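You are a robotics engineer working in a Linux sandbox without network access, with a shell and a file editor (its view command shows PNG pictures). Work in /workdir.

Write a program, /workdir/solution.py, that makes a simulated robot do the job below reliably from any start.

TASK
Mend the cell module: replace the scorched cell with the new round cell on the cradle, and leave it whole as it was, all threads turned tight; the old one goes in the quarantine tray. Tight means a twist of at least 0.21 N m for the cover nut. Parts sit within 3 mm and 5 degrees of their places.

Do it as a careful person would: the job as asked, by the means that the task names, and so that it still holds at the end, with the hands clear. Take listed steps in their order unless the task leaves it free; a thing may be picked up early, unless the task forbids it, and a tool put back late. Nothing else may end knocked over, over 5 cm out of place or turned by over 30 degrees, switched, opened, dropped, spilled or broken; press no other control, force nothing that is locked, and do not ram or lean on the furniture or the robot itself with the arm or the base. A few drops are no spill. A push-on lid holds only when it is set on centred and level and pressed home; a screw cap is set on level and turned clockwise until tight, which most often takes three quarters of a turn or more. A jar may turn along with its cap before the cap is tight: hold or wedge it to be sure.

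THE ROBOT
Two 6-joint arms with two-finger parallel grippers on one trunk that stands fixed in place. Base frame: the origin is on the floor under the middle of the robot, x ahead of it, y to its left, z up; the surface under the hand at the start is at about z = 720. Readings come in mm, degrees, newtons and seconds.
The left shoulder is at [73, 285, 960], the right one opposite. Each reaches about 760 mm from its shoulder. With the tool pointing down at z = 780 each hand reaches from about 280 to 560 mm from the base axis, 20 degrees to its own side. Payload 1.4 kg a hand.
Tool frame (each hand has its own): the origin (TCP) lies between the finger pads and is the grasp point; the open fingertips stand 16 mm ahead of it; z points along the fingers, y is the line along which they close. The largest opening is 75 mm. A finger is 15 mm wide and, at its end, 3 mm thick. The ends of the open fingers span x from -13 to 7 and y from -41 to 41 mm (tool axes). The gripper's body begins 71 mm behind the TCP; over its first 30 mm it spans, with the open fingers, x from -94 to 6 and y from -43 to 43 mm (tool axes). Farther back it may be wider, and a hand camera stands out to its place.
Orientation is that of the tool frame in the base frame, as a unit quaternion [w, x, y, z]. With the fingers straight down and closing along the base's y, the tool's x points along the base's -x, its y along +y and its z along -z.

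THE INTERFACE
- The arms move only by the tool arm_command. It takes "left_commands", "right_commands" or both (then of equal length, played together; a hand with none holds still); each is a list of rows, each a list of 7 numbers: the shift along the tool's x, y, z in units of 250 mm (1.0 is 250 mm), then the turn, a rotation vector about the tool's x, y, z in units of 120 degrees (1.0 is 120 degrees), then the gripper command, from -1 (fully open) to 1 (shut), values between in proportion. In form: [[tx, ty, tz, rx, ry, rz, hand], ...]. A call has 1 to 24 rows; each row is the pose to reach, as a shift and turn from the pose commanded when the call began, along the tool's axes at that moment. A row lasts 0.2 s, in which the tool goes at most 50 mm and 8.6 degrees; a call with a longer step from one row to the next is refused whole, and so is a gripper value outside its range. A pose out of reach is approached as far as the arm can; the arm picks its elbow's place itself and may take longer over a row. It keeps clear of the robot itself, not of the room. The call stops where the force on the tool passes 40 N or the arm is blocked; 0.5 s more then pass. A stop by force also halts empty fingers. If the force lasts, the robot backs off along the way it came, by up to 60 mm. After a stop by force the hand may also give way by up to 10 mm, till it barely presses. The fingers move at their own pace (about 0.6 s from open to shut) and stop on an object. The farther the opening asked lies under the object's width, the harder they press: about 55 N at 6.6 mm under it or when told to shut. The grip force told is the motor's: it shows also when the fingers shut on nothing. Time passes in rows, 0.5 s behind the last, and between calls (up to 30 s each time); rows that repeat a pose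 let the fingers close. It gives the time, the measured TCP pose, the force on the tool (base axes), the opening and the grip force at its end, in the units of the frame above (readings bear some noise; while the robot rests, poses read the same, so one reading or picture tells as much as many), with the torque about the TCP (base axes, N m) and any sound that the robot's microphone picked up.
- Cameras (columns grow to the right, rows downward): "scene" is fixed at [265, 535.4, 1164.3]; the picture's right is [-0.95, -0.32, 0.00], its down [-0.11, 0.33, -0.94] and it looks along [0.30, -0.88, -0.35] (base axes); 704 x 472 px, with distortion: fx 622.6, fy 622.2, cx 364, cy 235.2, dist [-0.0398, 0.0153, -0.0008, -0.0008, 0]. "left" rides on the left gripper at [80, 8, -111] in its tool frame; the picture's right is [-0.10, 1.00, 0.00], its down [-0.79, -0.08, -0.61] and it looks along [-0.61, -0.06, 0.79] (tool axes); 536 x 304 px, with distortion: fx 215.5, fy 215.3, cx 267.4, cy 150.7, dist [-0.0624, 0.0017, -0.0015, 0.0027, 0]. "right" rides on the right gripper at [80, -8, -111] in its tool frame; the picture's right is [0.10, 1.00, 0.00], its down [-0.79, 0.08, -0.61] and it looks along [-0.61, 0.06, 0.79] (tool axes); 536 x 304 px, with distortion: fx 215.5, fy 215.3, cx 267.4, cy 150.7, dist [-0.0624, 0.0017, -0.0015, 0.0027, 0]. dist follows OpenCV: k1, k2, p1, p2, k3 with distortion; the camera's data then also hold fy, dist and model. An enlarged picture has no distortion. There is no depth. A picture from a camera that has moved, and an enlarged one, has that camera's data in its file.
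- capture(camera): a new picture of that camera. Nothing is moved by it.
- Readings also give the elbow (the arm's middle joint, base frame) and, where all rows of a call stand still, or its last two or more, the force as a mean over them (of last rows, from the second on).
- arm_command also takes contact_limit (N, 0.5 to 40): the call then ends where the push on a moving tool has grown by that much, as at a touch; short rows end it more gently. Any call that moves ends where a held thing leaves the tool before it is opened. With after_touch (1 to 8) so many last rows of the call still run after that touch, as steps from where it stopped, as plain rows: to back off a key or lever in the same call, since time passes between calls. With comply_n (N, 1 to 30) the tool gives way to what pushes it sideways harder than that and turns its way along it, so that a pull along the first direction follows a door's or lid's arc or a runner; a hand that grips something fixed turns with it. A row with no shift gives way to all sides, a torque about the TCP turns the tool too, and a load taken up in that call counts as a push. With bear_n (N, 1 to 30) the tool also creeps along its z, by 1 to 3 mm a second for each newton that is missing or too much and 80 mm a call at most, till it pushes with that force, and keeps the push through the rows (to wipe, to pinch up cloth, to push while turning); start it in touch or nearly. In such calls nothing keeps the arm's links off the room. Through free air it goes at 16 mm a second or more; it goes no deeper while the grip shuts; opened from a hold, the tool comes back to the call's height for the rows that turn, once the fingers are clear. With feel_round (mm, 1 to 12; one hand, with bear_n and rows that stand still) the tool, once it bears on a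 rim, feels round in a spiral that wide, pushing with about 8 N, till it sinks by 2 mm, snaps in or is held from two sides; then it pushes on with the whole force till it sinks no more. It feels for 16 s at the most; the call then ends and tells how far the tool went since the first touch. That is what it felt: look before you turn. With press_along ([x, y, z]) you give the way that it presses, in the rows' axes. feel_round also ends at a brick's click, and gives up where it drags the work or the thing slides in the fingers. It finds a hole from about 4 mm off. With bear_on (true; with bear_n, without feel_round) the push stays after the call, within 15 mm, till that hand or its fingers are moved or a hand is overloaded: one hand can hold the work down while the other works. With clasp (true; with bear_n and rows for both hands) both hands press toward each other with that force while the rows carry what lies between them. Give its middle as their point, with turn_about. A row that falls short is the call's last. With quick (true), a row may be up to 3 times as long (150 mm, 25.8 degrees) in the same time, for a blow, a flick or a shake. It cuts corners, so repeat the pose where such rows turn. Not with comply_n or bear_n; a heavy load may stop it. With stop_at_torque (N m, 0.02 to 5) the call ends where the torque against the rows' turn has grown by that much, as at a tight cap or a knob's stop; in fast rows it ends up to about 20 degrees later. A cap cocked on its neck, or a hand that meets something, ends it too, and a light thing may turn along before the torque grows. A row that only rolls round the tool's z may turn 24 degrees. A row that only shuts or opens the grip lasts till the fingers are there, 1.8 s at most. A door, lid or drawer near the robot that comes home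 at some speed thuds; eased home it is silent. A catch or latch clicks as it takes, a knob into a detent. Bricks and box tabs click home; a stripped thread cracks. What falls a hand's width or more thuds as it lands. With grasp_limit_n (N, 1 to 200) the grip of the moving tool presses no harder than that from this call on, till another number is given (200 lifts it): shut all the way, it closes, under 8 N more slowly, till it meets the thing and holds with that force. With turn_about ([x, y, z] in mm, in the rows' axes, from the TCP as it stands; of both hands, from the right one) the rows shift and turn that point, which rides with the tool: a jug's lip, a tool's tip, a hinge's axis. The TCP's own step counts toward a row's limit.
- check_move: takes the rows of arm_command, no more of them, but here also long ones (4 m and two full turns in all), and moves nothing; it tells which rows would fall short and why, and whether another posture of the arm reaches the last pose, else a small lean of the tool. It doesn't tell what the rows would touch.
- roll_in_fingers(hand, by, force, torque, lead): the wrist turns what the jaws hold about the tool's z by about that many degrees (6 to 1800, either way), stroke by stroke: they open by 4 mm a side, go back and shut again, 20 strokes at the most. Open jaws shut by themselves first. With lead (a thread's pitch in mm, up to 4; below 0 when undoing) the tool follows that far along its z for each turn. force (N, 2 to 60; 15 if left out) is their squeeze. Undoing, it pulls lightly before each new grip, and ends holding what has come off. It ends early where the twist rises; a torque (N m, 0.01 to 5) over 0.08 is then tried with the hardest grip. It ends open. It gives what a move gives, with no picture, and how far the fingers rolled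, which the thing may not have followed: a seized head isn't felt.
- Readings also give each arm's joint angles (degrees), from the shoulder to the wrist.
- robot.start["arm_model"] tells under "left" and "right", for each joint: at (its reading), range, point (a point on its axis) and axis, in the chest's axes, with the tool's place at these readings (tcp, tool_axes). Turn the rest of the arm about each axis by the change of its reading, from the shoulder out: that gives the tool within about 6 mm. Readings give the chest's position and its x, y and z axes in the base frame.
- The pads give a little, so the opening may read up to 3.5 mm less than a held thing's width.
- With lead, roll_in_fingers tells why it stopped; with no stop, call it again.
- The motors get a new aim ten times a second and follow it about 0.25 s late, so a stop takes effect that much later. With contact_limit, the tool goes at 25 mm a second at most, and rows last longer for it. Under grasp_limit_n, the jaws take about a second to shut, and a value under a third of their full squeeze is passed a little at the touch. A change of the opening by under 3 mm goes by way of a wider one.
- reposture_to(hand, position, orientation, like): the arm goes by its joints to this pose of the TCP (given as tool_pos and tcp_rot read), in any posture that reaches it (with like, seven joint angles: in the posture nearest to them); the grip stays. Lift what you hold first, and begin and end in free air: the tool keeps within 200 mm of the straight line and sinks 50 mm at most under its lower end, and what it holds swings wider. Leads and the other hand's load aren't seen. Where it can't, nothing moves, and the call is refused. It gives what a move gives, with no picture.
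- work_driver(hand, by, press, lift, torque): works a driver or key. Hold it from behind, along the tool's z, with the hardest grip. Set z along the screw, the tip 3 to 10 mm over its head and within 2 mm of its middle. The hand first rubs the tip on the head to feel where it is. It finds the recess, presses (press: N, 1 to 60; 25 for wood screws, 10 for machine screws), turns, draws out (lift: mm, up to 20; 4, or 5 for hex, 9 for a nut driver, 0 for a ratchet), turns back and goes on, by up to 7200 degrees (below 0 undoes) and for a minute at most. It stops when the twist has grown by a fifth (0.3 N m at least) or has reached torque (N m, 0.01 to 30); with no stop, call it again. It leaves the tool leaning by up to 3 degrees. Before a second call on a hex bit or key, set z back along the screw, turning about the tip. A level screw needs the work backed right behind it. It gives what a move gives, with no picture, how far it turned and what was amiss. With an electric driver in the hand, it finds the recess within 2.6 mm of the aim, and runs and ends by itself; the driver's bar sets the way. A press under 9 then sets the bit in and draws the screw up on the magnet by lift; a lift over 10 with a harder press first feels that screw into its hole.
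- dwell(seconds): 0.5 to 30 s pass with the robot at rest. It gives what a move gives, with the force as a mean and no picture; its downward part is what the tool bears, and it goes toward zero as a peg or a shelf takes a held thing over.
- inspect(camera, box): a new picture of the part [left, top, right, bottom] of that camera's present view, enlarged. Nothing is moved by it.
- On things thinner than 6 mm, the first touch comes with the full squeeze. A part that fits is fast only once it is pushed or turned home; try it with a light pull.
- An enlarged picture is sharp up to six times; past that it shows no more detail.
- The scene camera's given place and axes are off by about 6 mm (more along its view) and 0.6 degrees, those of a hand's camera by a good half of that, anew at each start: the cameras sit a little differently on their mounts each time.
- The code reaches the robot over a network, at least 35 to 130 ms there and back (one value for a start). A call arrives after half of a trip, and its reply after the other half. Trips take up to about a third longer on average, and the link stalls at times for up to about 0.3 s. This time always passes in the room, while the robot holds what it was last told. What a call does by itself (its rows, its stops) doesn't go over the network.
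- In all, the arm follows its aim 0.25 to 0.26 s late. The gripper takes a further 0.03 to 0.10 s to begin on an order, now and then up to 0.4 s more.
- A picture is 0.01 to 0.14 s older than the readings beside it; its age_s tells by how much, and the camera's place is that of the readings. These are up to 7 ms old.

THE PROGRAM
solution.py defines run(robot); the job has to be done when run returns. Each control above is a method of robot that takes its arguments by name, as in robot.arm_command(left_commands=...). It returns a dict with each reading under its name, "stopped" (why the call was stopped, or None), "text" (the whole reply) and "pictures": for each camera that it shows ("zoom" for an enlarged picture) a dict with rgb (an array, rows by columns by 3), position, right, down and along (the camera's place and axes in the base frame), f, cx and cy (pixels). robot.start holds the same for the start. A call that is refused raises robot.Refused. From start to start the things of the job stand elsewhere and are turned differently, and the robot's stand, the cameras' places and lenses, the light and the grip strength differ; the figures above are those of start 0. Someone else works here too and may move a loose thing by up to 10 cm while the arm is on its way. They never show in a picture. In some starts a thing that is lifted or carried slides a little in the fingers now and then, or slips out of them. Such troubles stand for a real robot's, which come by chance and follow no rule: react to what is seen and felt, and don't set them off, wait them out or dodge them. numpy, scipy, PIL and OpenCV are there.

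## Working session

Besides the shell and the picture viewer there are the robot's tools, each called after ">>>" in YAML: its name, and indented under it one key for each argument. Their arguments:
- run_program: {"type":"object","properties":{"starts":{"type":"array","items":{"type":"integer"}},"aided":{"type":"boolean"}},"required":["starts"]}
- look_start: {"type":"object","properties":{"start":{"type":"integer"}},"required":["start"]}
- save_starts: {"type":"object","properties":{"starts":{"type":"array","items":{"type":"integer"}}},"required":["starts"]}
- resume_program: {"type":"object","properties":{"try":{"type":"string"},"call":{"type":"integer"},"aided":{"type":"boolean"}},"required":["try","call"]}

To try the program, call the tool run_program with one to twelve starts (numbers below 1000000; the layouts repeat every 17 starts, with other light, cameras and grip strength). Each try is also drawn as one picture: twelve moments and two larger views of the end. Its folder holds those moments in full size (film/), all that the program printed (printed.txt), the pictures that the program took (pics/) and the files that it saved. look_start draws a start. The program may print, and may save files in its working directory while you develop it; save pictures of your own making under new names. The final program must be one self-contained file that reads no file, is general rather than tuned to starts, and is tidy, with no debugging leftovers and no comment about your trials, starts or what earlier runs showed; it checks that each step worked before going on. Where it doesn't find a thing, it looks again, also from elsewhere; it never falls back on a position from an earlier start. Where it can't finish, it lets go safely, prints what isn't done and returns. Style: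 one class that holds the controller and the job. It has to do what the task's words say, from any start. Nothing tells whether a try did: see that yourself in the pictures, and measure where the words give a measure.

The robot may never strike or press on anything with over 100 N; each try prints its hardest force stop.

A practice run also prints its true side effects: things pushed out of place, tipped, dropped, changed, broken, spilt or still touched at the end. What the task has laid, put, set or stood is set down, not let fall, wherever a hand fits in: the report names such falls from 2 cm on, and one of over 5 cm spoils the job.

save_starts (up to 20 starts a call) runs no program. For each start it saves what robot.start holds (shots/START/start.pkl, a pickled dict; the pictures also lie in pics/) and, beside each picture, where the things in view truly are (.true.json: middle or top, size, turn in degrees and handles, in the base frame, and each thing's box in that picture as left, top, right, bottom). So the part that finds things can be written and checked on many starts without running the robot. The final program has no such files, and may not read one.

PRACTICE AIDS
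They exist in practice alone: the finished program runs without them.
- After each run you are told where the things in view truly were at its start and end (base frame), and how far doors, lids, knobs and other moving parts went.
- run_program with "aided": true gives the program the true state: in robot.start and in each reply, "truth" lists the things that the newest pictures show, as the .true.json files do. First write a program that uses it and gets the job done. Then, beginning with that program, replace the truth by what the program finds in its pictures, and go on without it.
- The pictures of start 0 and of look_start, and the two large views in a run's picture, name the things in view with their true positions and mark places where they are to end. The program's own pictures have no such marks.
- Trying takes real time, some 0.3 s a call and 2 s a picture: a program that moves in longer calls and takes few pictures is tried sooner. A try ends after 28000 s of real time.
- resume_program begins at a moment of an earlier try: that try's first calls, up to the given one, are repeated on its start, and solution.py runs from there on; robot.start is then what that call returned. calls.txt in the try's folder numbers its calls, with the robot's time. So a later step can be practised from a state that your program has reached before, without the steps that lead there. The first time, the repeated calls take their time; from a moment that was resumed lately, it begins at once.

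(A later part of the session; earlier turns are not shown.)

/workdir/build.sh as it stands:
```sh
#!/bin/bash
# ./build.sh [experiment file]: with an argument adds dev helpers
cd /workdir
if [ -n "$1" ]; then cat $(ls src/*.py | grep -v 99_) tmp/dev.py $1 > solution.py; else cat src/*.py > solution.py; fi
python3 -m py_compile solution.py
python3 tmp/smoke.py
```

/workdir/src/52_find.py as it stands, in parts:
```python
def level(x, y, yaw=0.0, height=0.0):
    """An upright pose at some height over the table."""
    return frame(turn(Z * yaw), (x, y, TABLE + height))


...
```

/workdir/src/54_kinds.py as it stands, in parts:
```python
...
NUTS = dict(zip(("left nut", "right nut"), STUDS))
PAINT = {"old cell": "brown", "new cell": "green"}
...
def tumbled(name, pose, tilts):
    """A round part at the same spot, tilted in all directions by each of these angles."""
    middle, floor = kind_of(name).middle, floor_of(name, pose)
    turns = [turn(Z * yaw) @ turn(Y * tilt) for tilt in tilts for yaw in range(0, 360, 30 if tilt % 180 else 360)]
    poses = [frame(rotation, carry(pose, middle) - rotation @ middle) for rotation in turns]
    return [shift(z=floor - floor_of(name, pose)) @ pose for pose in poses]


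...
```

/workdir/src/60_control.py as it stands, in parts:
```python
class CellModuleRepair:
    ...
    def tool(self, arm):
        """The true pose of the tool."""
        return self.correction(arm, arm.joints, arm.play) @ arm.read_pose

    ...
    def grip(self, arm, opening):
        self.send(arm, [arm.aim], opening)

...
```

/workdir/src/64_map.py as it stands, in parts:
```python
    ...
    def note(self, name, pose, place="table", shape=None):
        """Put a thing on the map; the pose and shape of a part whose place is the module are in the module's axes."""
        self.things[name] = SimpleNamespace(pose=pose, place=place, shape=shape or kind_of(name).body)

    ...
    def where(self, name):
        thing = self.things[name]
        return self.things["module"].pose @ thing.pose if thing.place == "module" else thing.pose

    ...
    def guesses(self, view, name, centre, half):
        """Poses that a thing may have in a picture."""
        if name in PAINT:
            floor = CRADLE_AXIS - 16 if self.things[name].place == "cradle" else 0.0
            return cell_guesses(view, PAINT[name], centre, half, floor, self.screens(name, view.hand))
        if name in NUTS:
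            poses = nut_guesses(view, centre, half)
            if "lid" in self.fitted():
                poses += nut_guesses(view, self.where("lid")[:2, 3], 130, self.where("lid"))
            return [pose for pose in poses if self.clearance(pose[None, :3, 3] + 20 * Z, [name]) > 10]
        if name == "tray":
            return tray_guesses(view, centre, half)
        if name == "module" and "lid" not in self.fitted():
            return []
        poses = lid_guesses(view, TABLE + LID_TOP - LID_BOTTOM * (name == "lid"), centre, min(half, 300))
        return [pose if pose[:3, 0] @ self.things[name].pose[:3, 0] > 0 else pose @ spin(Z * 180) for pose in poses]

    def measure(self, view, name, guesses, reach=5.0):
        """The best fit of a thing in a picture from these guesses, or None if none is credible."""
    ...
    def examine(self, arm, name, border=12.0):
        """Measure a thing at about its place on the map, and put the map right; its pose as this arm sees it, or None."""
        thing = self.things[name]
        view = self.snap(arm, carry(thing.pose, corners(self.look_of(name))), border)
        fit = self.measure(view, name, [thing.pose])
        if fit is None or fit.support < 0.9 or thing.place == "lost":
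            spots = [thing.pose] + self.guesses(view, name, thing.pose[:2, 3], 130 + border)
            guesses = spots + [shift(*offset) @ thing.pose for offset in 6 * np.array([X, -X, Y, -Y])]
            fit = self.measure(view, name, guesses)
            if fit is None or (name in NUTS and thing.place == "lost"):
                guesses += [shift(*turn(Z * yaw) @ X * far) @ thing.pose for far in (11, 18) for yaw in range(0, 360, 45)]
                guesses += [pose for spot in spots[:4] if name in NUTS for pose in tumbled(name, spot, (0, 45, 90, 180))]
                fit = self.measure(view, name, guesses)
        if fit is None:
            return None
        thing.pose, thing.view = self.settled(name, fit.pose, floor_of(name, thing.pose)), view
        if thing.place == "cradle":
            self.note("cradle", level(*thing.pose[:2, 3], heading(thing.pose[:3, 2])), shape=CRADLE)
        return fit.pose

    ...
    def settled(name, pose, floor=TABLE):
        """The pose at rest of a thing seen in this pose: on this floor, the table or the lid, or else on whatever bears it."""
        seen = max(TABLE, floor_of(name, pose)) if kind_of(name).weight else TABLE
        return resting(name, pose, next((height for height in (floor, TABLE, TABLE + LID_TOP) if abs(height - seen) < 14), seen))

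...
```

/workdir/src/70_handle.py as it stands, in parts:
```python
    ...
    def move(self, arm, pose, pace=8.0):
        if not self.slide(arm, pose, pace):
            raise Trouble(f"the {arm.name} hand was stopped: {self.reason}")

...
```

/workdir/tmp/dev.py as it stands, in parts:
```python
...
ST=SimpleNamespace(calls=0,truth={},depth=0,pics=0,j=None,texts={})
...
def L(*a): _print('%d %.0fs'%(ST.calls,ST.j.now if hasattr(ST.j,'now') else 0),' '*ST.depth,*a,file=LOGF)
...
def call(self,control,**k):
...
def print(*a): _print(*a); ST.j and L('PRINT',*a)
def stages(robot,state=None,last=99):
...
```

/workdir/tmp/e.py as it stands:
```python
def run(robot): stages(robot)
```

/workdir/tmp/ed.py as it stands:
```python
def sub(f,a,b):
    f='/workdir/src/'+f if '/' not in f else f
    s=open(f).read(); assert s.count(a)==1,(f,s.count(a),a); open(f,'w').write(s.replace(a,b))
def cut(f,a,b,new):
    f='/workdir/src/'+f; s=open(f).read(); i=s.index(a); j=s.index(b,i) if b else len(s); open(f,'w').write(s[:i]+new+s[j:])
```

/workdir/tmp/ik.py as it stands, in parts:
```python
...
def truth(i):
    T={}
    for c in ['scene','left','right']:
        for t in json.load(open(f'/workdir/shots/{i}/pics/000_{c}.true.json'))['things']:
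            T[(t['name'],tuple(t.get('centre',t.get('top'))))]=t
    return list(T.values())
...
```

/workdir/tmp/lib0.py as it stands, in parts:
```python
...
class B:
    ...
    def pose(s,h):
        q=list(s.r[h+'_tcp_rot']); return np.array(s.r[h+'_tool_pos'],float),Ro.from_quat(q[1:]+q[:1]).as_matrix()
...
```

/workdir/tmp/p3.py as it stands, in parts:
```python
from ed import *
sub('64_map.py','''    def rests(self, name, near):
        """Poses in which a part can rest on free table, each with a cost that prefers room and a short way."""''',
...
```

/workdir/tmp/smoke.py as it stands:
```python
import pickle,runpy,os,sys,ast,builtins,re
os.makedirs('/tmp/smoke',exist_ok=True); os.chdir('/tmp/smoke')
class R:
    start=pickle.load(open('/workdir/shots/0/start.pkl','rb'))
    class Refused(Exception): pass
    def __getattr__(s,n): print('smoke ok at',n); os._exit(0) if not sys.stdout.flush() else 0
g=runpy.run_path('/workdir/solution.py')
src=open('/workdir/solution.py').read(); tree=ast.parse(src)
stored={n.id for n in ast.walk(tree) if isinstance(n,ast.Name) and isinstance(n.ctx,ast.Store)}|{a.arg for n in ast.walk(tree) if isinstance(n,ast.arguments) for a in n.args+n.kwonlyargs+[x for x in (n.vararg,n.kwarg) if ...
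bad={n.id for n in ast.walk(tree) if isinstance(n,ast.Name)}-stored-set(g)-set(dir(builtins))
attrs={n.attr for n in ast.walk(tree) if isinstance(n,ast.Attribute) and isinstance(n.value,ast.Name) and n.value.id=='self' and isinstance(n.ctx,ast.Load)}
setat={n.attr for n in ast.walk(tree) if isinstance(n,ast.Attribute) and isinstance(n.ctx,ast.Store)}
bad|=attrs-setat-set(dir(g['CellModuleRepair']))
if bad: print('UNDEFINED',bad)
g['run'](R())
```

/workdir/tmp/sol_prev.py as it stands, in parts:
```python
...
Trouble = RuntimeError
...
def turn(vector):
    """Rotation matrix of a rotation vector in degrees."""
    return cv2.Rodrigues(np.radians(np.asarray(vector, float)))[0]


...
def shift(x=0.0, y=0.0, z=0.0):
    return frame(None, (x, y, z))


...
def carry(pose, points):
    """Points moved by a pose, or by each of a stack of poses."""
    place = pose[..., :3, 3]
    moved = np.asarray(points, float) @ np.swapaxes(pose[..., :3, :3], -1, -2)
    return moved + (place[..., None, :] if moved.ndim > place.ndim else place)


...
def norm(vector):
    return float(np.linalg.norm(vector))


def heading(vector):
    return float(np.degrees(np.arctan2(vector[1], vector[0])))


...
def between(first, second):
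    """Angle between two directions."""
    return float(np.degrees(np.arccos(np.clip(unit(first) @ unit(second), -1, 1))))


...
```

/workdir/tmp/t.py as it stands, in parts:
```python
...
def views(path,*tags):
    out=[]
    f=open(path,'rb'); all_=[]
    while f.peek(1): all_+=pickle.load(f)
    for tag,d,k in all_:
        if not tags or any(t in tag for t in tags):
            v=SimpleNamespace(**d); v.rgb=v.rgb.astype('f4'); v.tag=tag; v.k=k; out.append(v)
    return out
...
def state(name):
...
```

```bash
cd /workdir/tmp && python3 - <<'E'
from ed import *
cut('64_map.py','        if fit is None or fit.support < 0.9 or thing.place == "lost":','        if fit is None:\n            return None','''        nearby = [shift(*offset) for offset in 6 * np.array([0 * Z, X, -X, Y, -Y])]
        if fit is None or fit.support < 0.9:
            fit = self.measure(view, name, [*(nearby @ thing.pose), *self.guesses(view, name, thing.pose[:2, 3], 130 + border)])
        if fit is None:
            fit = self.measure(view, name, [shift(*turn(Z * yaw) @ X * far) @ thing.pose for far in (11, 18) for yaw in range(0, 360, 45)])
        if name in NUTS and thing.place == "lost":
            for offsets in (nearby, nearby[:1]):
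                poses = tumbled(name, thing.pose if fit is None else self.settled(name, fit.pose), (0, 45, 90, 180))
                fit = self.measure(view, name, [offset @ pose for offset in offsets for pose in poses])
''')
E
cd .. && ./build.sh && cd tmp && cat > a.py <<'E'
from t import *
import time
j=state('042_start34/s2'); name='left nut'; rng=np.random.default_rng(1)
V=views('/workdir/runs/048_start34/views.pkl','221 ','157 ','224 ','160 ','134 ','180 ')+views('/workdir/runs/046_start34/views.pkl','157 ','153 ','179 ')
for v in V:
    out=[]; t=time.time()
    for k in range(3):
        p=carry(v.k['pose'],(0,0,11))[:2]+rng.normal(0,4,2); j.note(name,level(*p),'lost'); j.snap=lambda *a:v
        r=j.examine(None,name,40); out.append('None' if r is None else 'tilt %.0f yaw %.0f'%(between(r[:3,2],Z),heading(r[:3,2])))
    print(v.tag,'was tilt %.0f yaw %.0f'%(between(v.k['pose'][:3,2],Z),heading(v.k['pose'][:3,2])),out,'%.1fs'%((time.time()-t)/3))
E
python3 a.py
```

```text
smoke ok at reposture_to
134 left nut was tilt 0 yaw -126 ['tilt 0 yaw -102', 'tilt 0 yaw -102', 'tilt 0 yaw -103'] 5.9s
157 left nut was tilt 91 yaw 149 ['tilt 91 yaw 150', 'tilt 91 yaw 150', 'tilt 91 yaw 150'] 5.7s
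160 left nut was tilt 90 yaw 150 ['tilt 90 yaw 150', 'tilt 90 yaw 150', 'tilt 90 yaw 150'] 5.7s
180 left nut was tilt 90 yaw 60 ['tilt 90 yaw 60', 'tilt 90 yaw 60', 'tilt 90 yaw 60'] 6.0s
221 left nut was tilt 0 yaw 50 ['tilt 180 yaw -31', 'tilt 180 yaw -31', 'tilt 180 yaw -31'] 5.5s
224 left nut was tilt 180 yaw -150 ['tilt 180 yaw -151', 'tilt 180 yaw -152', 'tilt 180 yaw -152'] 6.2s
153 left nut was tilt 90 yaw 120 ['tilt 90 yaw 120', 'tilt 90 yaw 120', 'tilt 90 yaw 120'] 6.0s
157 left nut was tilt 90 yaw 121 ['tilt 90 yaw 120', 'tilt 90 yaw 120', 'tilt 90 yaw 120'] 5.4s
179 left nut was tilt 90 yaw -120 ['tilt 90 yaw -120', 'tilt 90 yaw -120', 'tilt 90 yaw -120'] 5.8s
```

```bash
cd /workdir && ./build.sh tmp/e3.py
```

```text
smoke ok at dwell
```

>>> resume_program:
  try: "042_start34"
  call: 128
  aided: true

```text
start 34: the program ran to its end; ended at 973 s after 395 calls; force stops 0; side effects: none; picture: runs/049_start34/film.png
truly, at the start (base frame, mm): module base middle [480.0, -216.0, 776.0], turned -123.0 degrees; round cell middle [511.0, -168.0, 765.0], turned -123.0 degrees; round cell middle [470.0, -231.0, 765.0], turned -123.0 degrees; round cell middle [450.0, -263.0, 765.0], turned -123.0 degrees; round cell middle [631.0, -333.0, 741.0], turned 16.0 degrees; cell comb middle [480.0, -216.0, 798.0], turned -123.0 degrees; module cover middle [480.0, -216.0, 814.0], turned -123.0 degrees; cover nut middle [531.0, -137.0, 833.0], turned -123.0 degrees; cover nut middle [429.0, -295.0, 833.0], turned -123.0 degrees; scorched cell middle [490.0, -200.0, 765.0], turned -123.0 degrees; bin top [590.0, -23.0, 724.0], turned -162.0 degrees; quarantine tray middle [590.0, -23.0, 737.0], turned -162.0 degrees
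truly, at the end (base frame, mm): module base middle [480.0, -215.0, 776.0], turned -123.0 degrees; round cell middle [511.0, -168.0, 765.0], turned -123.0 degrees; round cell middle [470.0, -231.0, 765.0], turned -123.0 degrees; round cell middle [449.0, -263.0, 765.0], turned -124.0 degrees; round cell middle [631.0, -333.0, 741.0], turned 16.0 degrees; cell comb middle [480.0, -216.0, 799.0], turned -123.0 degrees; module cover middle [480.0, -216.0, 815.0], turned -123.0 degrees; cover nut middle [541.0, 113.0, 729.0], turned -117.0 degrees; cover nut middle [429.0, -294.0, 833.0], turned -123.0 degrees; scorched cell middle [490.0, -200.0, 765.0], turned -123.0 degrees; bin top [590.0, -23.0, 724.0], turned -162.0 degrees; quarantine tray middle [590.0, -23.0, 737.0], turned -162.0 degrees; leaflet middle [835.0, -116.0, 853.0], turned -85.0 degrees; cradle middle [631.0, -333.0, 726.0], turned -74.0 degrees
523
```

```bash
cd /workdir && R=$(ls -d runs/049*); awk '$1>204 || $1!~/^[0-9]/' $R/log.txt | grep -v "settle\|TEXT\|plan lid\|release\|hover\|lower\|take\|anchor\|set_down\|= None \[\|check_hold\|close " | cut -c1-170 | head -90
```

```text
214 457s    examine R left nut = <400.5 -452.2 739.1 h180.0 z(-0.00 -0.00)> [0.95 105] T[410.0, -440.0, 729.0] y-42.0 t180 (1)
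215 461s  search> left nut
217 461s   examine R left nut 40 = <399.7 -450.6 742.0 h-180.0 z(0.00 -0.01)> [0.96 111] T[410.0, -440.0, 729.0] y-42.0 t180 (1)
217 461s  FOUND <399.8 -450.7 738.0 h180.0 z(0.00 0.00)> T[410.0, -440.0, 729.0] y-42.0 t180
217 461s  lay_aside> left nut [16] (90 104)
217 461s   plan left nut [1902] [16] = plan R G(30 w27) <390.8 -455.3 737.6 h-150.0 z(0.84 0.49)> final True legs 1  (0)
221 476s    examine R left nut = <400.5 -452.7 741.1 h180.0 z(-0.00 -0.00)> [1.00 115] T[410.0, -440.0, 729.0] y-42.0 t180 (1)
243 507s    examine R left nut = <392.0 -461.9 734.8 h-150.8 z(0.88 0.48)> [0.89 107] T[411.0, -443.0, 733.0] y118.0 t90 (1)
243 507s  lay_aside> left nut [16] (0 14)
243 507s   plan left nut [1027] [16] = plan R G(120 w27) <397.7 -451.3 721.9 h30.0 z(0.21 0.12)> final True legs 1  (0)
246 515s    examine R left nut = <394.0 -460.8 735.2 h-153.0 z(0.89 0.46)> [0.96 64] T[411.0, -443.0, 733.0] y118.0 t90 (1)
265 542s    examine R left nut = <397.7 -454.3 720.9 h-0.0 z(0.00 0.00)> [0.91 74] T[407.0, -441.0, 729.0] y157.0 t0 (1)
265 542s  plan left nut [1] [4] = plan R G(130 w27) <531.2 -151.2 824.0 h-124.9 z(0.00 0.00)> final True legs 1  (0)
268 546s   examine R left nut = <397.1 -454.2 720.3 h-0.0 z(0.00 0.00)> [0.91 61] T[407.0, -441.0, 729.0] y157.0 t0 (1)
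284 568s  DROPPED
285 570s  recover>
289 573s   search> left nut
291 576s    examine R module = <478.1 -227.2 721.0 h-125.3 z(0.01 -0.01)> [0.99 236] T[480.0, -215.0, 776.0] y-123.0 t0 (1)
292 576s    glance R left nut = (None inf) [0.44 35] T[429.0, -294.0, 833.0] y-123.0 t0 (1)
294 582s    examine R module = <477.8 -227.6 720.5 h-124.7 z(0.01 -0.01)> [0.87 334] T[480.0, -215.0, 776.0] y-123.0 t0 (1)
295 582s    glance R left nut = (None inf) [0.23 16] T[429.0, -294.0, 833.0] y-123.0 t0 (1)
298 593s    examine L module = <478.4 -227.4 719.8 h-124.9 z(0.00 -0.00)> [0.91 512] T[480.0, -215.0, 776.0] y-123.0 t0 (1)
299 593s    glance L left nut = (None inf) [0.42 32] T[429.0, -294.0, 833.0] y-123.0 t0 (1)
302 600s    examine L module = <480.0 -226.9 721.3 h-124.8 z(0.00 -0.01)> [0.97 338] T[480.0, -215.0, 776.0] y-123.0 t0 (1)
303 600s    glance L left nut = (None inf) [0.15 11] T[429.0, -294.0, 833.0] y-123.0 t0 (1)
303 600s    confirm left nut = None lost<534.0 -150.2 830.0 h-124.8 z(0.00 0.00)> (14)
314 615s    examine L left nut 40 = <332.2 -163.1 732.6 h0.3 z(-1.00 -0.01)> [0.75 51] T[324.0, -168.0, 733.0] y97.0 t90 (1)
314 615s   look_over_module>
316 624s    examine R module = <478.7 -227.8 719.7 h-124.5 z(0.00 -0.01)> [0.96 449] T[480.0, -215.0, 776.0] y-123.0 t0 (1)
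317 624s    glance R lid = (<479.3 -227.7 719.5 h-124.7 z(0.00 -0.01)> 0.7) [0.97 267] T[480.0, -216.0, 815.0] y-123.0 t0 (1)
317 624s    confirm lid R = None module<478.9 -228.3 720.0 h-124.5 z(0.00 0.00)> (1)
318 624s    glance R right nut = (<424.3 -306.2 825.3 h-124.5 z(-0.00 -0.00)> 1.9) [0.94 66] T[429.0, -294.0, 833.0] y-123.0 t0 (1)
318 624s    confirm right nut R = None module<425.6 -305.7 824.0 h-124.5 z(0.00 0.00)> (1)
318 624s  FOUND table <332.2 -163.1 733.6 h-179.4 z(-1.00 -0.01)> T[324.0, -168.0, 733.0] y97.0 t90
318 624s  lay_aside> left nut [16] (0 14)
318 624s   plan left nut [1019] [16] = plan R G(-90 w27) <405.5 -440.5 733.6 h-120.0 z(-0.50 -0.87)> final False legs 2  (0)
321 632s    examine R left nut = <332.6 -176.2 734.5 h-179.1 z(-1.00 -0.02)> [0.77 56] T[324.0, -168.0, 733.0] y97.0 t90 (1)
340 659s    examine R left nut = <404.3 -440.7 735.8 h-119.5 z(-0.49 -0.87)> [0.88 68] T[408.0, -435.0, 733.0] y154.0 t90 (1)
340 659s   plan left nut [1027] [16] = plan R G(120 w27) <398.7 -447.7 721.9 h-60.0 z(0.12 -0.21)> final True legs 1  (0)
344 671s    examine R left nut = <403.9 -439.5 735.4 h61.2 z(-0.47 -0.88)> [0.99 68] T[408.0, -435.0, 733.0] y154.0 t90 (1)
365 700s    examine R left nut = <398.1 -445.5 721.5 h0.0 z(-0.00 0.00)> [0.94 77] T[407.0, -433.0, 729.0] y-77.0 t0 (1)
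365 700s  plan left nut [1] [4] = plan R G(130 w27) <531.5 -155.2 824.0 h-124.5 z(0.00 0.00)> final True legs 1  (0)
369 708s   examine R left nut = <398.7 -445.9 720.3 h0.0 z(-0.00 0.00)> [0.91 62] T[407.0, -433.0, 729.0] y-77.0 t0 (1)
381 727s  DROPPED
382 728s  recover>
386 732s   search> left nut
388 735s    examine R module = <478.2 -227.2 721.3 h-125.0 z(0.01 -0.01)> [0.96 346] T[480.0, -215.0, 776.0] y-123.0 t0 (1)
389 735s    glance R left nut = (None inf) [0.32 24] T[508.0, -144.0, 838.0] y-70.0 t90 (1)
392 742s    examine R module = <477.3 -227.0 720.9 h-124.7 z(0.01 -0.01)> [0.94 281] T[480.0, -215.0, 776.0] y-123.0 t0 (1)
393 742s    glance R left nut = (None inf) [0.29 20] T[508.0, -144.0, 838.0] y-70.0 t90 (1)
396 753s    examine L module = <479.5 -226.8 720.2 h-124.7 z(0.00 -0.01)> [0.91 521] T[480.0, -215.0, 776.0] y-123.0 t0 (1)
397 753s    glance L left nut = (None inf) [0.44 30] T[508.0, -144.0, 838.0] y-70.0 t90 (1)
400 761s    examine L module = <477.5 -228.6 719.2 h-125.4 z(0.01 -0.01)> [0.99 217] T[480.0, -215.0, 776.0] y-123.0 t0 (1)
401 761s    glance L left nut = (None inf) [0.27 19] T[508.0, -144.0, 838.0] y-70.0 t90 (1)
401 761s    confirm left nut = None lost<532.5 -152.5 830.0 h-125.4 z(0.00 0.00)> (15)
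413 786s    examine L left nut 40 = <421.2 -293.9 823.0 h0.0 z(0.00 -0.01)> [0.98 52] T[429.0, -294.0, 833.0] y-123.0 t0 (1)
413 786s   look_over_module>
415 794s    examine R module = <478.9 -228.4 719.7 h-124.6 z(0.00 -0.01)> [0.92 504] T[480.0, -215.0, 776.0] y-123.0 t0 (1)
416 794s    glance R lid = (<479.1 -228.5 719.8 h-124.8 z(0.00 -0.00)> 0.2) [0.93 316] T[480.0, -216.0, 815.0] y-123.0 t0 (1)
416 794s    confirm lid R = None module<479.1 -228.9 720.0 h-124.6 z(0.00 0.00)> (1)
417 794s    glance R right nut = (<424.6 -306.8 825.0 h-124.6 z(-0.00 -0.00)> 1.6) [0.97 56] T[429.0, -294.0, 833.0] y-123.0 t0 (1)
417 794s    confirm right nut R = None module<425.7 -306.3 824.0 h-124.6 z(0.00 0.00)> (1)
417 794s  FOUND table <421.2 -293.9 824.0 h0.0 z(0.00 0.00)> T[429.0, -294.0, 833.0] y-123.0 t0
417 794s  lay_aside> left nut [16] (0 14)
417 794s   plan left nut [1027] [16] = plan R G(-148 w27) <402.3 -448.7 721.9 h-150.0 z(-0.21 -0.12)> final True legs 1  (0)
420 803s    search> left nut
422 803s     examine R left nut 40 = <520.2 -147.8 832.3 h29.8 z(-0.87 -0.49)> [0.80 52] T[508.0, -144.0, 838.0] y-70.0 t90 (1)
422 803s   plan left nut [1027] [16] = plan R G(-134 w27) <451.3 -447.7 721.9 h-120.0 z(-0.12 -0.21)> final True legs 1  (0)
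425 818s    examine R left nut = <514.8 -151.6 837.7 h29.8 z(-0.86 -0.50)> [0.73 49] T[508.0, -144.0, 838.0] y-70.0 t90 (1)
447 848s    examine R left nut = <459.3 -451.1 723.8 h-0.0 z(-0.00 -0.00)> [0.97 56] T[468.0, -437.0, 729.0] y-122.0 t0 (1)
447 848s  plan left nut [1] [4] = plan R G(130 w27) <525.5 -156.5 824.0 h-124.6 z(0.00 0.00)> final True legs 1  (0)
450 856s   examine R left nut = <458.0 -451.7 719.6 h-0.0 z(0.01 0.00)> [0.90 60] T[468.0, -437.0, 729.0] y-122.0 t0 (1)
467 879s  DROPPED
468 880s  recover>
472 884s   search> left nut
474 888s    examine R module = <478.5 -227.7 721.0 h-125.0 z(0.01 -0.02)> [0.96 450] T[480.0, -215.0, 776.0] y-123.0 t0 (1)
475 888s    glance R left nut = (None inf) [0.25 19] T[518.0, -143.0, 835.0] y178.0 t8 (1)
478 896s    examine R module = <477.7 -226.8 721.1 h-124.9 z(0.01 -0.01)> [0.98 240] T[480.0, -215.0, 776.0] y-123.0 t0 (1)
479 896s    glance R left nut = (None inf) [0.30 21] T[518.0, -143.0, 835.0] y178.0 t8 (1)
483 907s    examine L module = <479.0 -227.8 721.2 h-124.8 z(0.00 -0.00)> [0.88 464] T[480.0, -215.0, 776.0] y-123.0 t0 (1)
484 907s    glance L left nut = (None inf) [0.31 24] T[518.0, -143.0, 835.0] y178.0 t8 (1)
487 915s    examine L module = <478.3 -226.2 720.0 h-125.1 z(0.01 -0.01)> [0.97 192] T[480.0, -215.0, 776.0] y-123.0 t0 (1)
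488 915s    glance L left nut = (None inf) [0.34 24] T[518.0, -143.0, 835.0] y178.0 t8 (1)
488 915s    confirm left nut = None lost<533.0 -149.8 830.0 h-125.1 z(0.00 0.00)> (16)
490 915s    examine L left nut 40 = <517.1 -155.3 825.9 h-0.0 z(-0.00 -0.00)> [0.84 59] T[518.0, -143.0, 835.0] y178.0 t8 (1)
490 915s   look_over_module>
493 930s    examine R module = <479.5 -228.3 719.6 h-124.6 z(0.00 -0.00)> [0.94 506] T[480.0, -215.0, 776.0] y-123.0 t0 (1)
494 930s    glance R lid = (<479.7 -228.3 719.6 h-124.7 z(-0.00 -0.00)> 0.4) [0.96 323] T[480.0, -216.0, 815.0] y-123.0 t0 (1)
494 930s    confirm lid R = None module<479.5 -228.6 720.0 h-124.6 z(0.00 0.00)> (1)
495 930s    glance R right nut = (<425.3 -306.3 824.7 h-124.6 z(-0.00 -0.00)> 1.1) [0.96 67] T[429.0, -294.0, 833.0] y-123.0 t0 (1)
```

```bash
cd /workdir/tmp && python3 - <<'E'
from ed import *
sub('64_map.py','''        if name in PAINT:
            module = self.things["module"]
''','''        if name in NUTS:
            twins = [self.where(twin)[:3, 3] for twin in NUTS if twin != name and self.things[twin].place != "lost"]
            fits = [fit for fit in fits if all(norm(twin - fit.pose[:3, 3]) > 22 for twin in twins)]
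        if name in PAINT:
            module = self.things["module"]
''')
E
cat >> dev.py <<'E'
FAULTS=[]   # (method, name, rise)
def slip(j,arm,rise):
    if rise: j.move(arm,shift(z=rise)@j.tool(arm),5)
    j.grip(arm,arm.gap+8); j.call('dwell',seconds=1); arm.held.width=99; L('DROPPED',arm.held.name,[(n,[(t['centre'],t['yaw'],t['tilt']) for t in T]) for n,T in ST.truth.items() if n in('contact bridge',)])
    raise Trouble('test drop')
def faulty(method):
    f=getattr(CellModuleRepair,method)
    def g(self,arm,*a,**k):
        r=f(self,arm,*a,**k)
        if FAULTS and FAULTS[0][0]==method and arm.held and FAULTS[0][1]==arm.held.name: slip(self,arm,FAULTS.pop(0)[2])
        return r
    setattr(CellModuleRepair,method,g)
for n in('hold','line_up'): faulty(n)
E
cat > e4.py <<'E'
def run(robot):
    FAULTS.extend([('hold','lid',32),('hold','old cell',32),('line_up','new cell',10),('line_up','lid',0)])
    robot.dwell(seconds=0.5)
    stages(robot,'/workdir/runs/042_start34/s3.pkl',7)
E
cd .. && ./build.sh tmp/e4.py
```

```text
smoke ok at dwell
```

>>> resume_program:
  try: "042_start34"
  call: 199
  aided: true

```text
start 34: the program ran to its end; ended at 784 s after 203 calls; force stops 0; side effects: none; picture: runs/050_start34/film.png
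truly, at the start (base frame, mm): module base middle [480.0, -216.0, 776.0], turned -123.0 degrees; round cell middle [511.0, -168.0, 765.0], turned -123.0 degrees; round cell middle [470.0, -231.0, 765.0], turned -123.0 degrees; round cell middle [450.0, -263.0, 765.0], turned -123.0 degrees; round cell middle [631.0, -333.0, 741.0], turned 16.0 degrees; cell comb middle [480.0, -216.0, 798.0], turned -123.0 degrees; module cover middle [480.0, -216.0, 814.0], turned -123.0 degrees; cover nut middle [531.0, -137.0, 833.0], turned -123.0 degrees; cover nut middle [429.0, -295.0, 833.0], turned -123.0 degrees; scorched cell middle [490.0, -200.0, 765.0], turned -123.0 degrees; bin top [590.0, -23.0, 724.0], turned -162.0 degrees; quarantine tray middle [590.0, -23.0, 737.0], turned -162.0 degrees
truly, at the end (base frame, mm): module base middle [480.0, -216.0, 776.0], turned -123.0 degrees; round cell middle [511.0, -168.0, 765.0], turned -123.0 degrees; round cell middle [470.0, -231.0, 765.0], turned -123.0 degrees; round cell middle [449.0, -263.0, 765.0], turned -124.0 degrees; round cell middle [491.0, -200.0, 765.0], turned 35.0 degrees; cell comb middle [480.0, -216.0, 798.0], turned -123.0 degrees; module cover middle [480.0, -216.0, 814.0], turned -123.0 degrees; cover nut middle [424.0, -64.0, 729.0], turned -36.0 degrees; cover nut middle [382.0, -387.0, 729.0], turned -51.0 degrees; scorched cell middle [596.0, -25.0, 759.0], turned -150.0 degrees; bin top [590.0, -23.0, 724.0], turned -162.0 degrees; cradle middle [631.0, -333.0, 726.0], turned -74.0 degrees; quarantine tray middle [590.0, -23.0, 737.0], turned -162.0 degrees
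Trouble with taking the lid off: test drop
Trouble with putting the scorched cell in the tray: test drop
Trouble with fitting the new cell: test drop
Trouble with putting the lid back: test drop
done to 8 call 401 t 783.5
```

```bash
cd /workdir && R=$(ls -d runs/050*); grep -v "settle\|release\|hover\|lower\|take =\|anchor\|check_hold\|close \|follow\|compare" $R/log.txt | cut -c1-170 | head -100
```

```text
199 473s  ===== 3 taking the lid off
199 473s  lay_aside> lid [20]
199 473s   plan lid [934] [20] = plan R G(-155 w54) <475.0 100.0 648.0 h-144.7 z(0.00 0.00)> final True legs 1  (0)
199 473s   take> R lid G(-155 w54)
202 481s    examine R module = <477.4 -228.0 719.1 h-124.6 z(0.01 -0.00)> [0.97 240] T[480.0, -216.0, 776.0] y-123.0 t0 (1)
209 492s    DROPPED lid []
209 492s  PRINT Trouble with taking the lid off: test drop
209 492s  recover>
213 495s   search> lid
215 498s    glance R lid = (<479.1 -227.4 720.7 h-124.4 z(0.00 -0.00)> 1.8) [1.00 293] T[481.0, -216.0, 814.0] y-123.0 t0 (1)
215 498s    confirm lid = None module<477.8 -228.3 720.0 h-124.6 z(0.00 0.00)> (2)
215 498s   look_over_module>
217 502s    examine R module = <477.9 -228.0 719.5 h-124.5 z(0.01 -0.01)> [0.97 350] T[480.0, -216.0, 776.0] y-123.0 t0 (1)
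218 502s    glance R lid = (<478.6 -228.4 719.5 h-124.5 z(0.00 -0.00)> 0.5) [0.99 290] T[481.0, -216.0, 814.0] y-123.0 t0 (1)
218 502s    confirm lid R = None module<478.8 -228.6 720.0 h-124.5 z(0.00 0.00)> (1)
218 502s  lay_aside> lid [20]
218 502s   plan lid [937] [20] = plan R G(-155 w54) <475.0 100.0 648.0 h-144.5 z(0.00 0.00)> final True legs 1  (0)
218 502s   take> R lid G(-155 w54)
221 506s    examine R module = <479.2 -227.9 720.3 h-124.5 z(0.00 -0.00)> [0.96 239] T[480.0, -216.0, 776.0] y-123.0 t0 (1)
232 522s   set_down> R <475.0 100.0 648.0 h-144.5 z(-0.00 0.00)>
241 535s    examine R lid = <470.2 97.6 651.7 h-144.6 z(0.00 -0.01)> [0.91 223] T[471.0, 112.0, 742.0] y-143.0 t0 (1)
241 535s  ===== 4 finding the scorched cell
243 539s  examine R module = <478.9 -227.2 721.3 h-124.5 z(0.01 -0.01)> [0.85 472] T[480.0, -216.0, 776.0] y-123.0 t0 (1)
243 539s  ===== 5 putting the scorched cell in the tray
243 539s  plan old cell [24] [60] = plan R G(-40 w32) <611.4 -45.0 759.0 h-163.0 z(0.00 0.00)> final True legs 1  (0)
243 539s  take> R old cell G(-40 w32)
246 547s   examine R module = <478.5 -227.8 721.2 h-124.3 z(-0.00 -0.00)> [0.88 295] T[480.0, -216.0, 776.0] y-123.0 t0 (1)
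255 559s   DROPPED old cell []
255 559s  PRINT Trouble with putting the scorched cell in the tray: test drop
255 559s  recover>
259 563s   search> old cell
261 566s    examine R module = <478.0 -228.0 720.9 h-124.5 z(0.00 -0.00)> [0.95 463] T[480.0, -216.0, 776.0] y-123.0 t0 (1)
262 566s    glance R old cell = (<488.5 -212.3 765.8 h55.5 z(-0.01 0.01)> 1.0) [0.98 105] T[490.0, -200.0, 765.0] y-121.0 t180 (1)
262 566s    confirm old cell = None module<488.9 -212.7 765.0 h55.5 z(-0.00 -0.00)> (3)
262 566s   look_over_module>
264 570s    examine R module = <479.3 -228.6 720.0 h-124.4 z(-0.00 0.00)> [0.93 503] T[480.0, -216.0, 776.0] y-123.0 t0 (1)
265 570s    glance R old cell = (<487.4 -215.7 767.4 h55.6 z(-0.00 -0.00)> 4.4) [1.00 53] T[490.0, -200.0, 765.0] y-121.0 t180 (1)
265 570s    confirm old cell R = None module<489.8 -212.9 765.0 h55.6 z(-0.00 -0.00)> (1)
265 570s  plan old cell [24] [60] = plan R G(-40 w32) <611.4 -45.0 759.0 h-163.0 z(0.00 0.00)> final True legs 1  (0)
265 570s  take> R old cell G(-40 w32)
268 577s   examine R module = <478.1 -228.4 721.0 h-124.2 z(-0.00 -0.00)> [0.86 260] T[480.0, -216.0, 776.0] y-123.0 t0 (1)
279 594s  examine R tray = <595.4 -39.2 720.7 h16.7 z(0.01 -0.01)> [0.94 61] T[590.0, -23.0, 737.0] y-162.0 t0 (1)
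279 594s  set_down> R <595.6 -39.3 759.0 h26.7 z(0.00 -0.00)>
287 605s   examine R old cell = <599.3 -40.5 762.0 h180.0 z(0.00 0.01)> [0.97 184] T[596.0, -25.0, 759.0] y-150.0 t180 (1)
287 605s  ===== 6 fitting the new cell
287 605s  plan new cell [1] [60] = plan R G(40 w32) <500.0 -450.0 755.0 h180.0 z(0.00 0.00)> final False legs 2  (0)
287 605s  take> R new cell G(40 w32)
291 615s   examine R new cell = <627.3 -349.5 738.3 h105.8 z(0.28 -0.95)> [1.00 150] T[631.0, -333.0, 741.0] y16.0 t90 (1)
309 639s  set_down> R <500.0 -450.0 755.0 h60.0 z(0.00 -0.00)>
318 651s   examine R new cell = <503.4 -451.4 756.9 h180.0 z(0.03 0.00)> [0.92 138] T[511.0, -437.0, 755.0] y50.0 t180 (1)
318 651s  plan new cell [1] [60] = plan R G(0 w32) <488.6 -213.2 765.0 h55.8 z(-0.00 -0.00)> final True legs 1  (0)
318 651s  take> R new cell G(0 w32)
322 662s   examine R new cell = <502.4 -453.3 756.4 h180.0 z(-0.00 -0.01)> [1.00 178] T[511.0, -437.0, 755.0] y50.0 t180 (1)
336 678s  examine R module = <478.1 -231.2 719.6 h-124.7 z(0.01 0.01)> [0.90 307] T[480.0, -216.0, 776.0] y-123.0 t0 (1)
336 678s  mate> R <-18.8 0.0 45.0 h-70.0 z(0.00 0.00)> 16.0
336 678s   line_up> R <-18.8 0.0 45.0 h-70.0 z(0.00 0.00)> 16.0 0.0
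345 699s   line_up = <488.9 -212.9 766.8 h165.3 z(-0.00 -0.00)>  (9)
348 703s   DROPPED new cell []
348 703s  PRINT Trouble with fitting the new cell: test drop
348 703s  recover>
352 707s   search> new cell
354 710s    examine R module = <478.0 -229.5 721.5 h-124.6 z(0.01 0.00)> [0.91 481] T[480.0, -216.0, 776.0] y-123.0 t0 (1)
355 710s    glance R new cell = (<488.9 -213.9 767.3 h55.4 z(-0.01 -0.01)> 2.4) [0.98 124] T[491.0, -200.0, 765.0] y35.0 t180 (1)
355 710s    confirm new cell = None module<489.2 -213.7 765.0 h55.4 z(-0.00 -0.00)> (3)
355 710s   look_over_module>
357 713s    examine R module = <479.0 -229.7 720.7 h-124.6 z(-0.00 0.00)> [0.86 526] T[480.0, -216.0, 776.0] y-123.0 t0 (1)
358 713s    glance R new cell = (<489.8 -214.6 768.7 h55.4 z(0.00 -0.00)> 3.8) [0.98 96] T[491.0, -200.0, 765.0] y35.0 t180 (1)
358 713s    confirm new cell R = None module<489.6 -213.9 765.0 h55.4 z(-0.00 -0.00)> (1)
358 713s  ===== 7 putting the lid back
358 713s  plan lid [1] [20] = plan R G(-155 w54) <478.9 -229.4 720.0 h-124.6 z(0.00 0.00)> final True legs 1  (0)
358 713s  take> R lid G(-155 w54)
361 719s   examine R lid = <470.7 95.7 650.2 h-144.8 z(0.00 -0.01)> [0.90 225] T[471.0, 112.0, 742.0] y-143.0 t0 (1)
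375 736s  examine R module = <476.1 -226.4 722.0 h-125.1 z(0.02 -0.01)> [0.98 374] T[480.0, -216.0, 776.0] y-123.0 t0 (1)
375 736s  mate> R <0.0 0.0 0.0 h0.0 z(0.00 0.00)> 40.0
375 736s   line_up> R <0.0 0.0 0.0 h0.0 z(0.00 0.00)> 40.0 0.0
390 771s   line_up = <477.5 -225.9 720.6 h-124.3 z(0.01 -0.01)>  (15)
392 773s   DROPPED lid []
392 773s  PRINT Trouble with putting the lid back: test drop
392 773s  recover>
396 777s   search> lid
398 780s    glance R lid = (<479.1 -228.8 720.5 h-124.2 z(0.00 -0.00)> 2.6) [1.00 292] T[480.0, -216.0, 814.0] y-123.0 t0 (1)
398 780s    confirm lid = None module<477.5 -227.1 720.0 h-125.1 z(0.00 0.00)> (2)
398 780s   look_over_module>
400 784s    examine R module = <478.3 -228.5 720.4 h-124.4 z(0.01 -0.01)> [0.95 499] T[480.0, -216.0, 776.0] y-123.0 t0 (1)
401 784s    glance R lid = (<478.4 -228.7 720.5 h-124.2 z(0.01 -0.01)> 0.5) [0.96 325] T[480.0, -216.0, 814.0] y-123.0 t0 (1)
401 784s    confirm lid R = None module<479.2 -229.2 720.0 h-124.4 z(0.00 0.00)> (1)
401 784s  PRINT done to 8 call 401 t 783.5
```

```bash
cd /workdir && ./build.sh tmp/e.py && cat tmp/ov.sh
```

```text
smoke ok at reposture_to
#!/bin/bash
# overview of a run's log: stages, troubles, moves, texts
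grep "=====\|PRINT\|MOVED\|TEXT\|STOPPED\|REFUSED\|anchor" /workdir/runs/$1/log.txt | sed 's/ *===== \([0-9]*\).*/ ==\1/; s/PRINT Trouble with [^:]*:/!!/; s/MOVED module base .*->/M/; s/  */ /g; s/\. / /g; s/\[ /[/g; s/\.\]/]/g; s/ [0-9]*s / /; s/ = None.*//' | cut -c1-${W:-110} | tr '\n' '|'; echo
```

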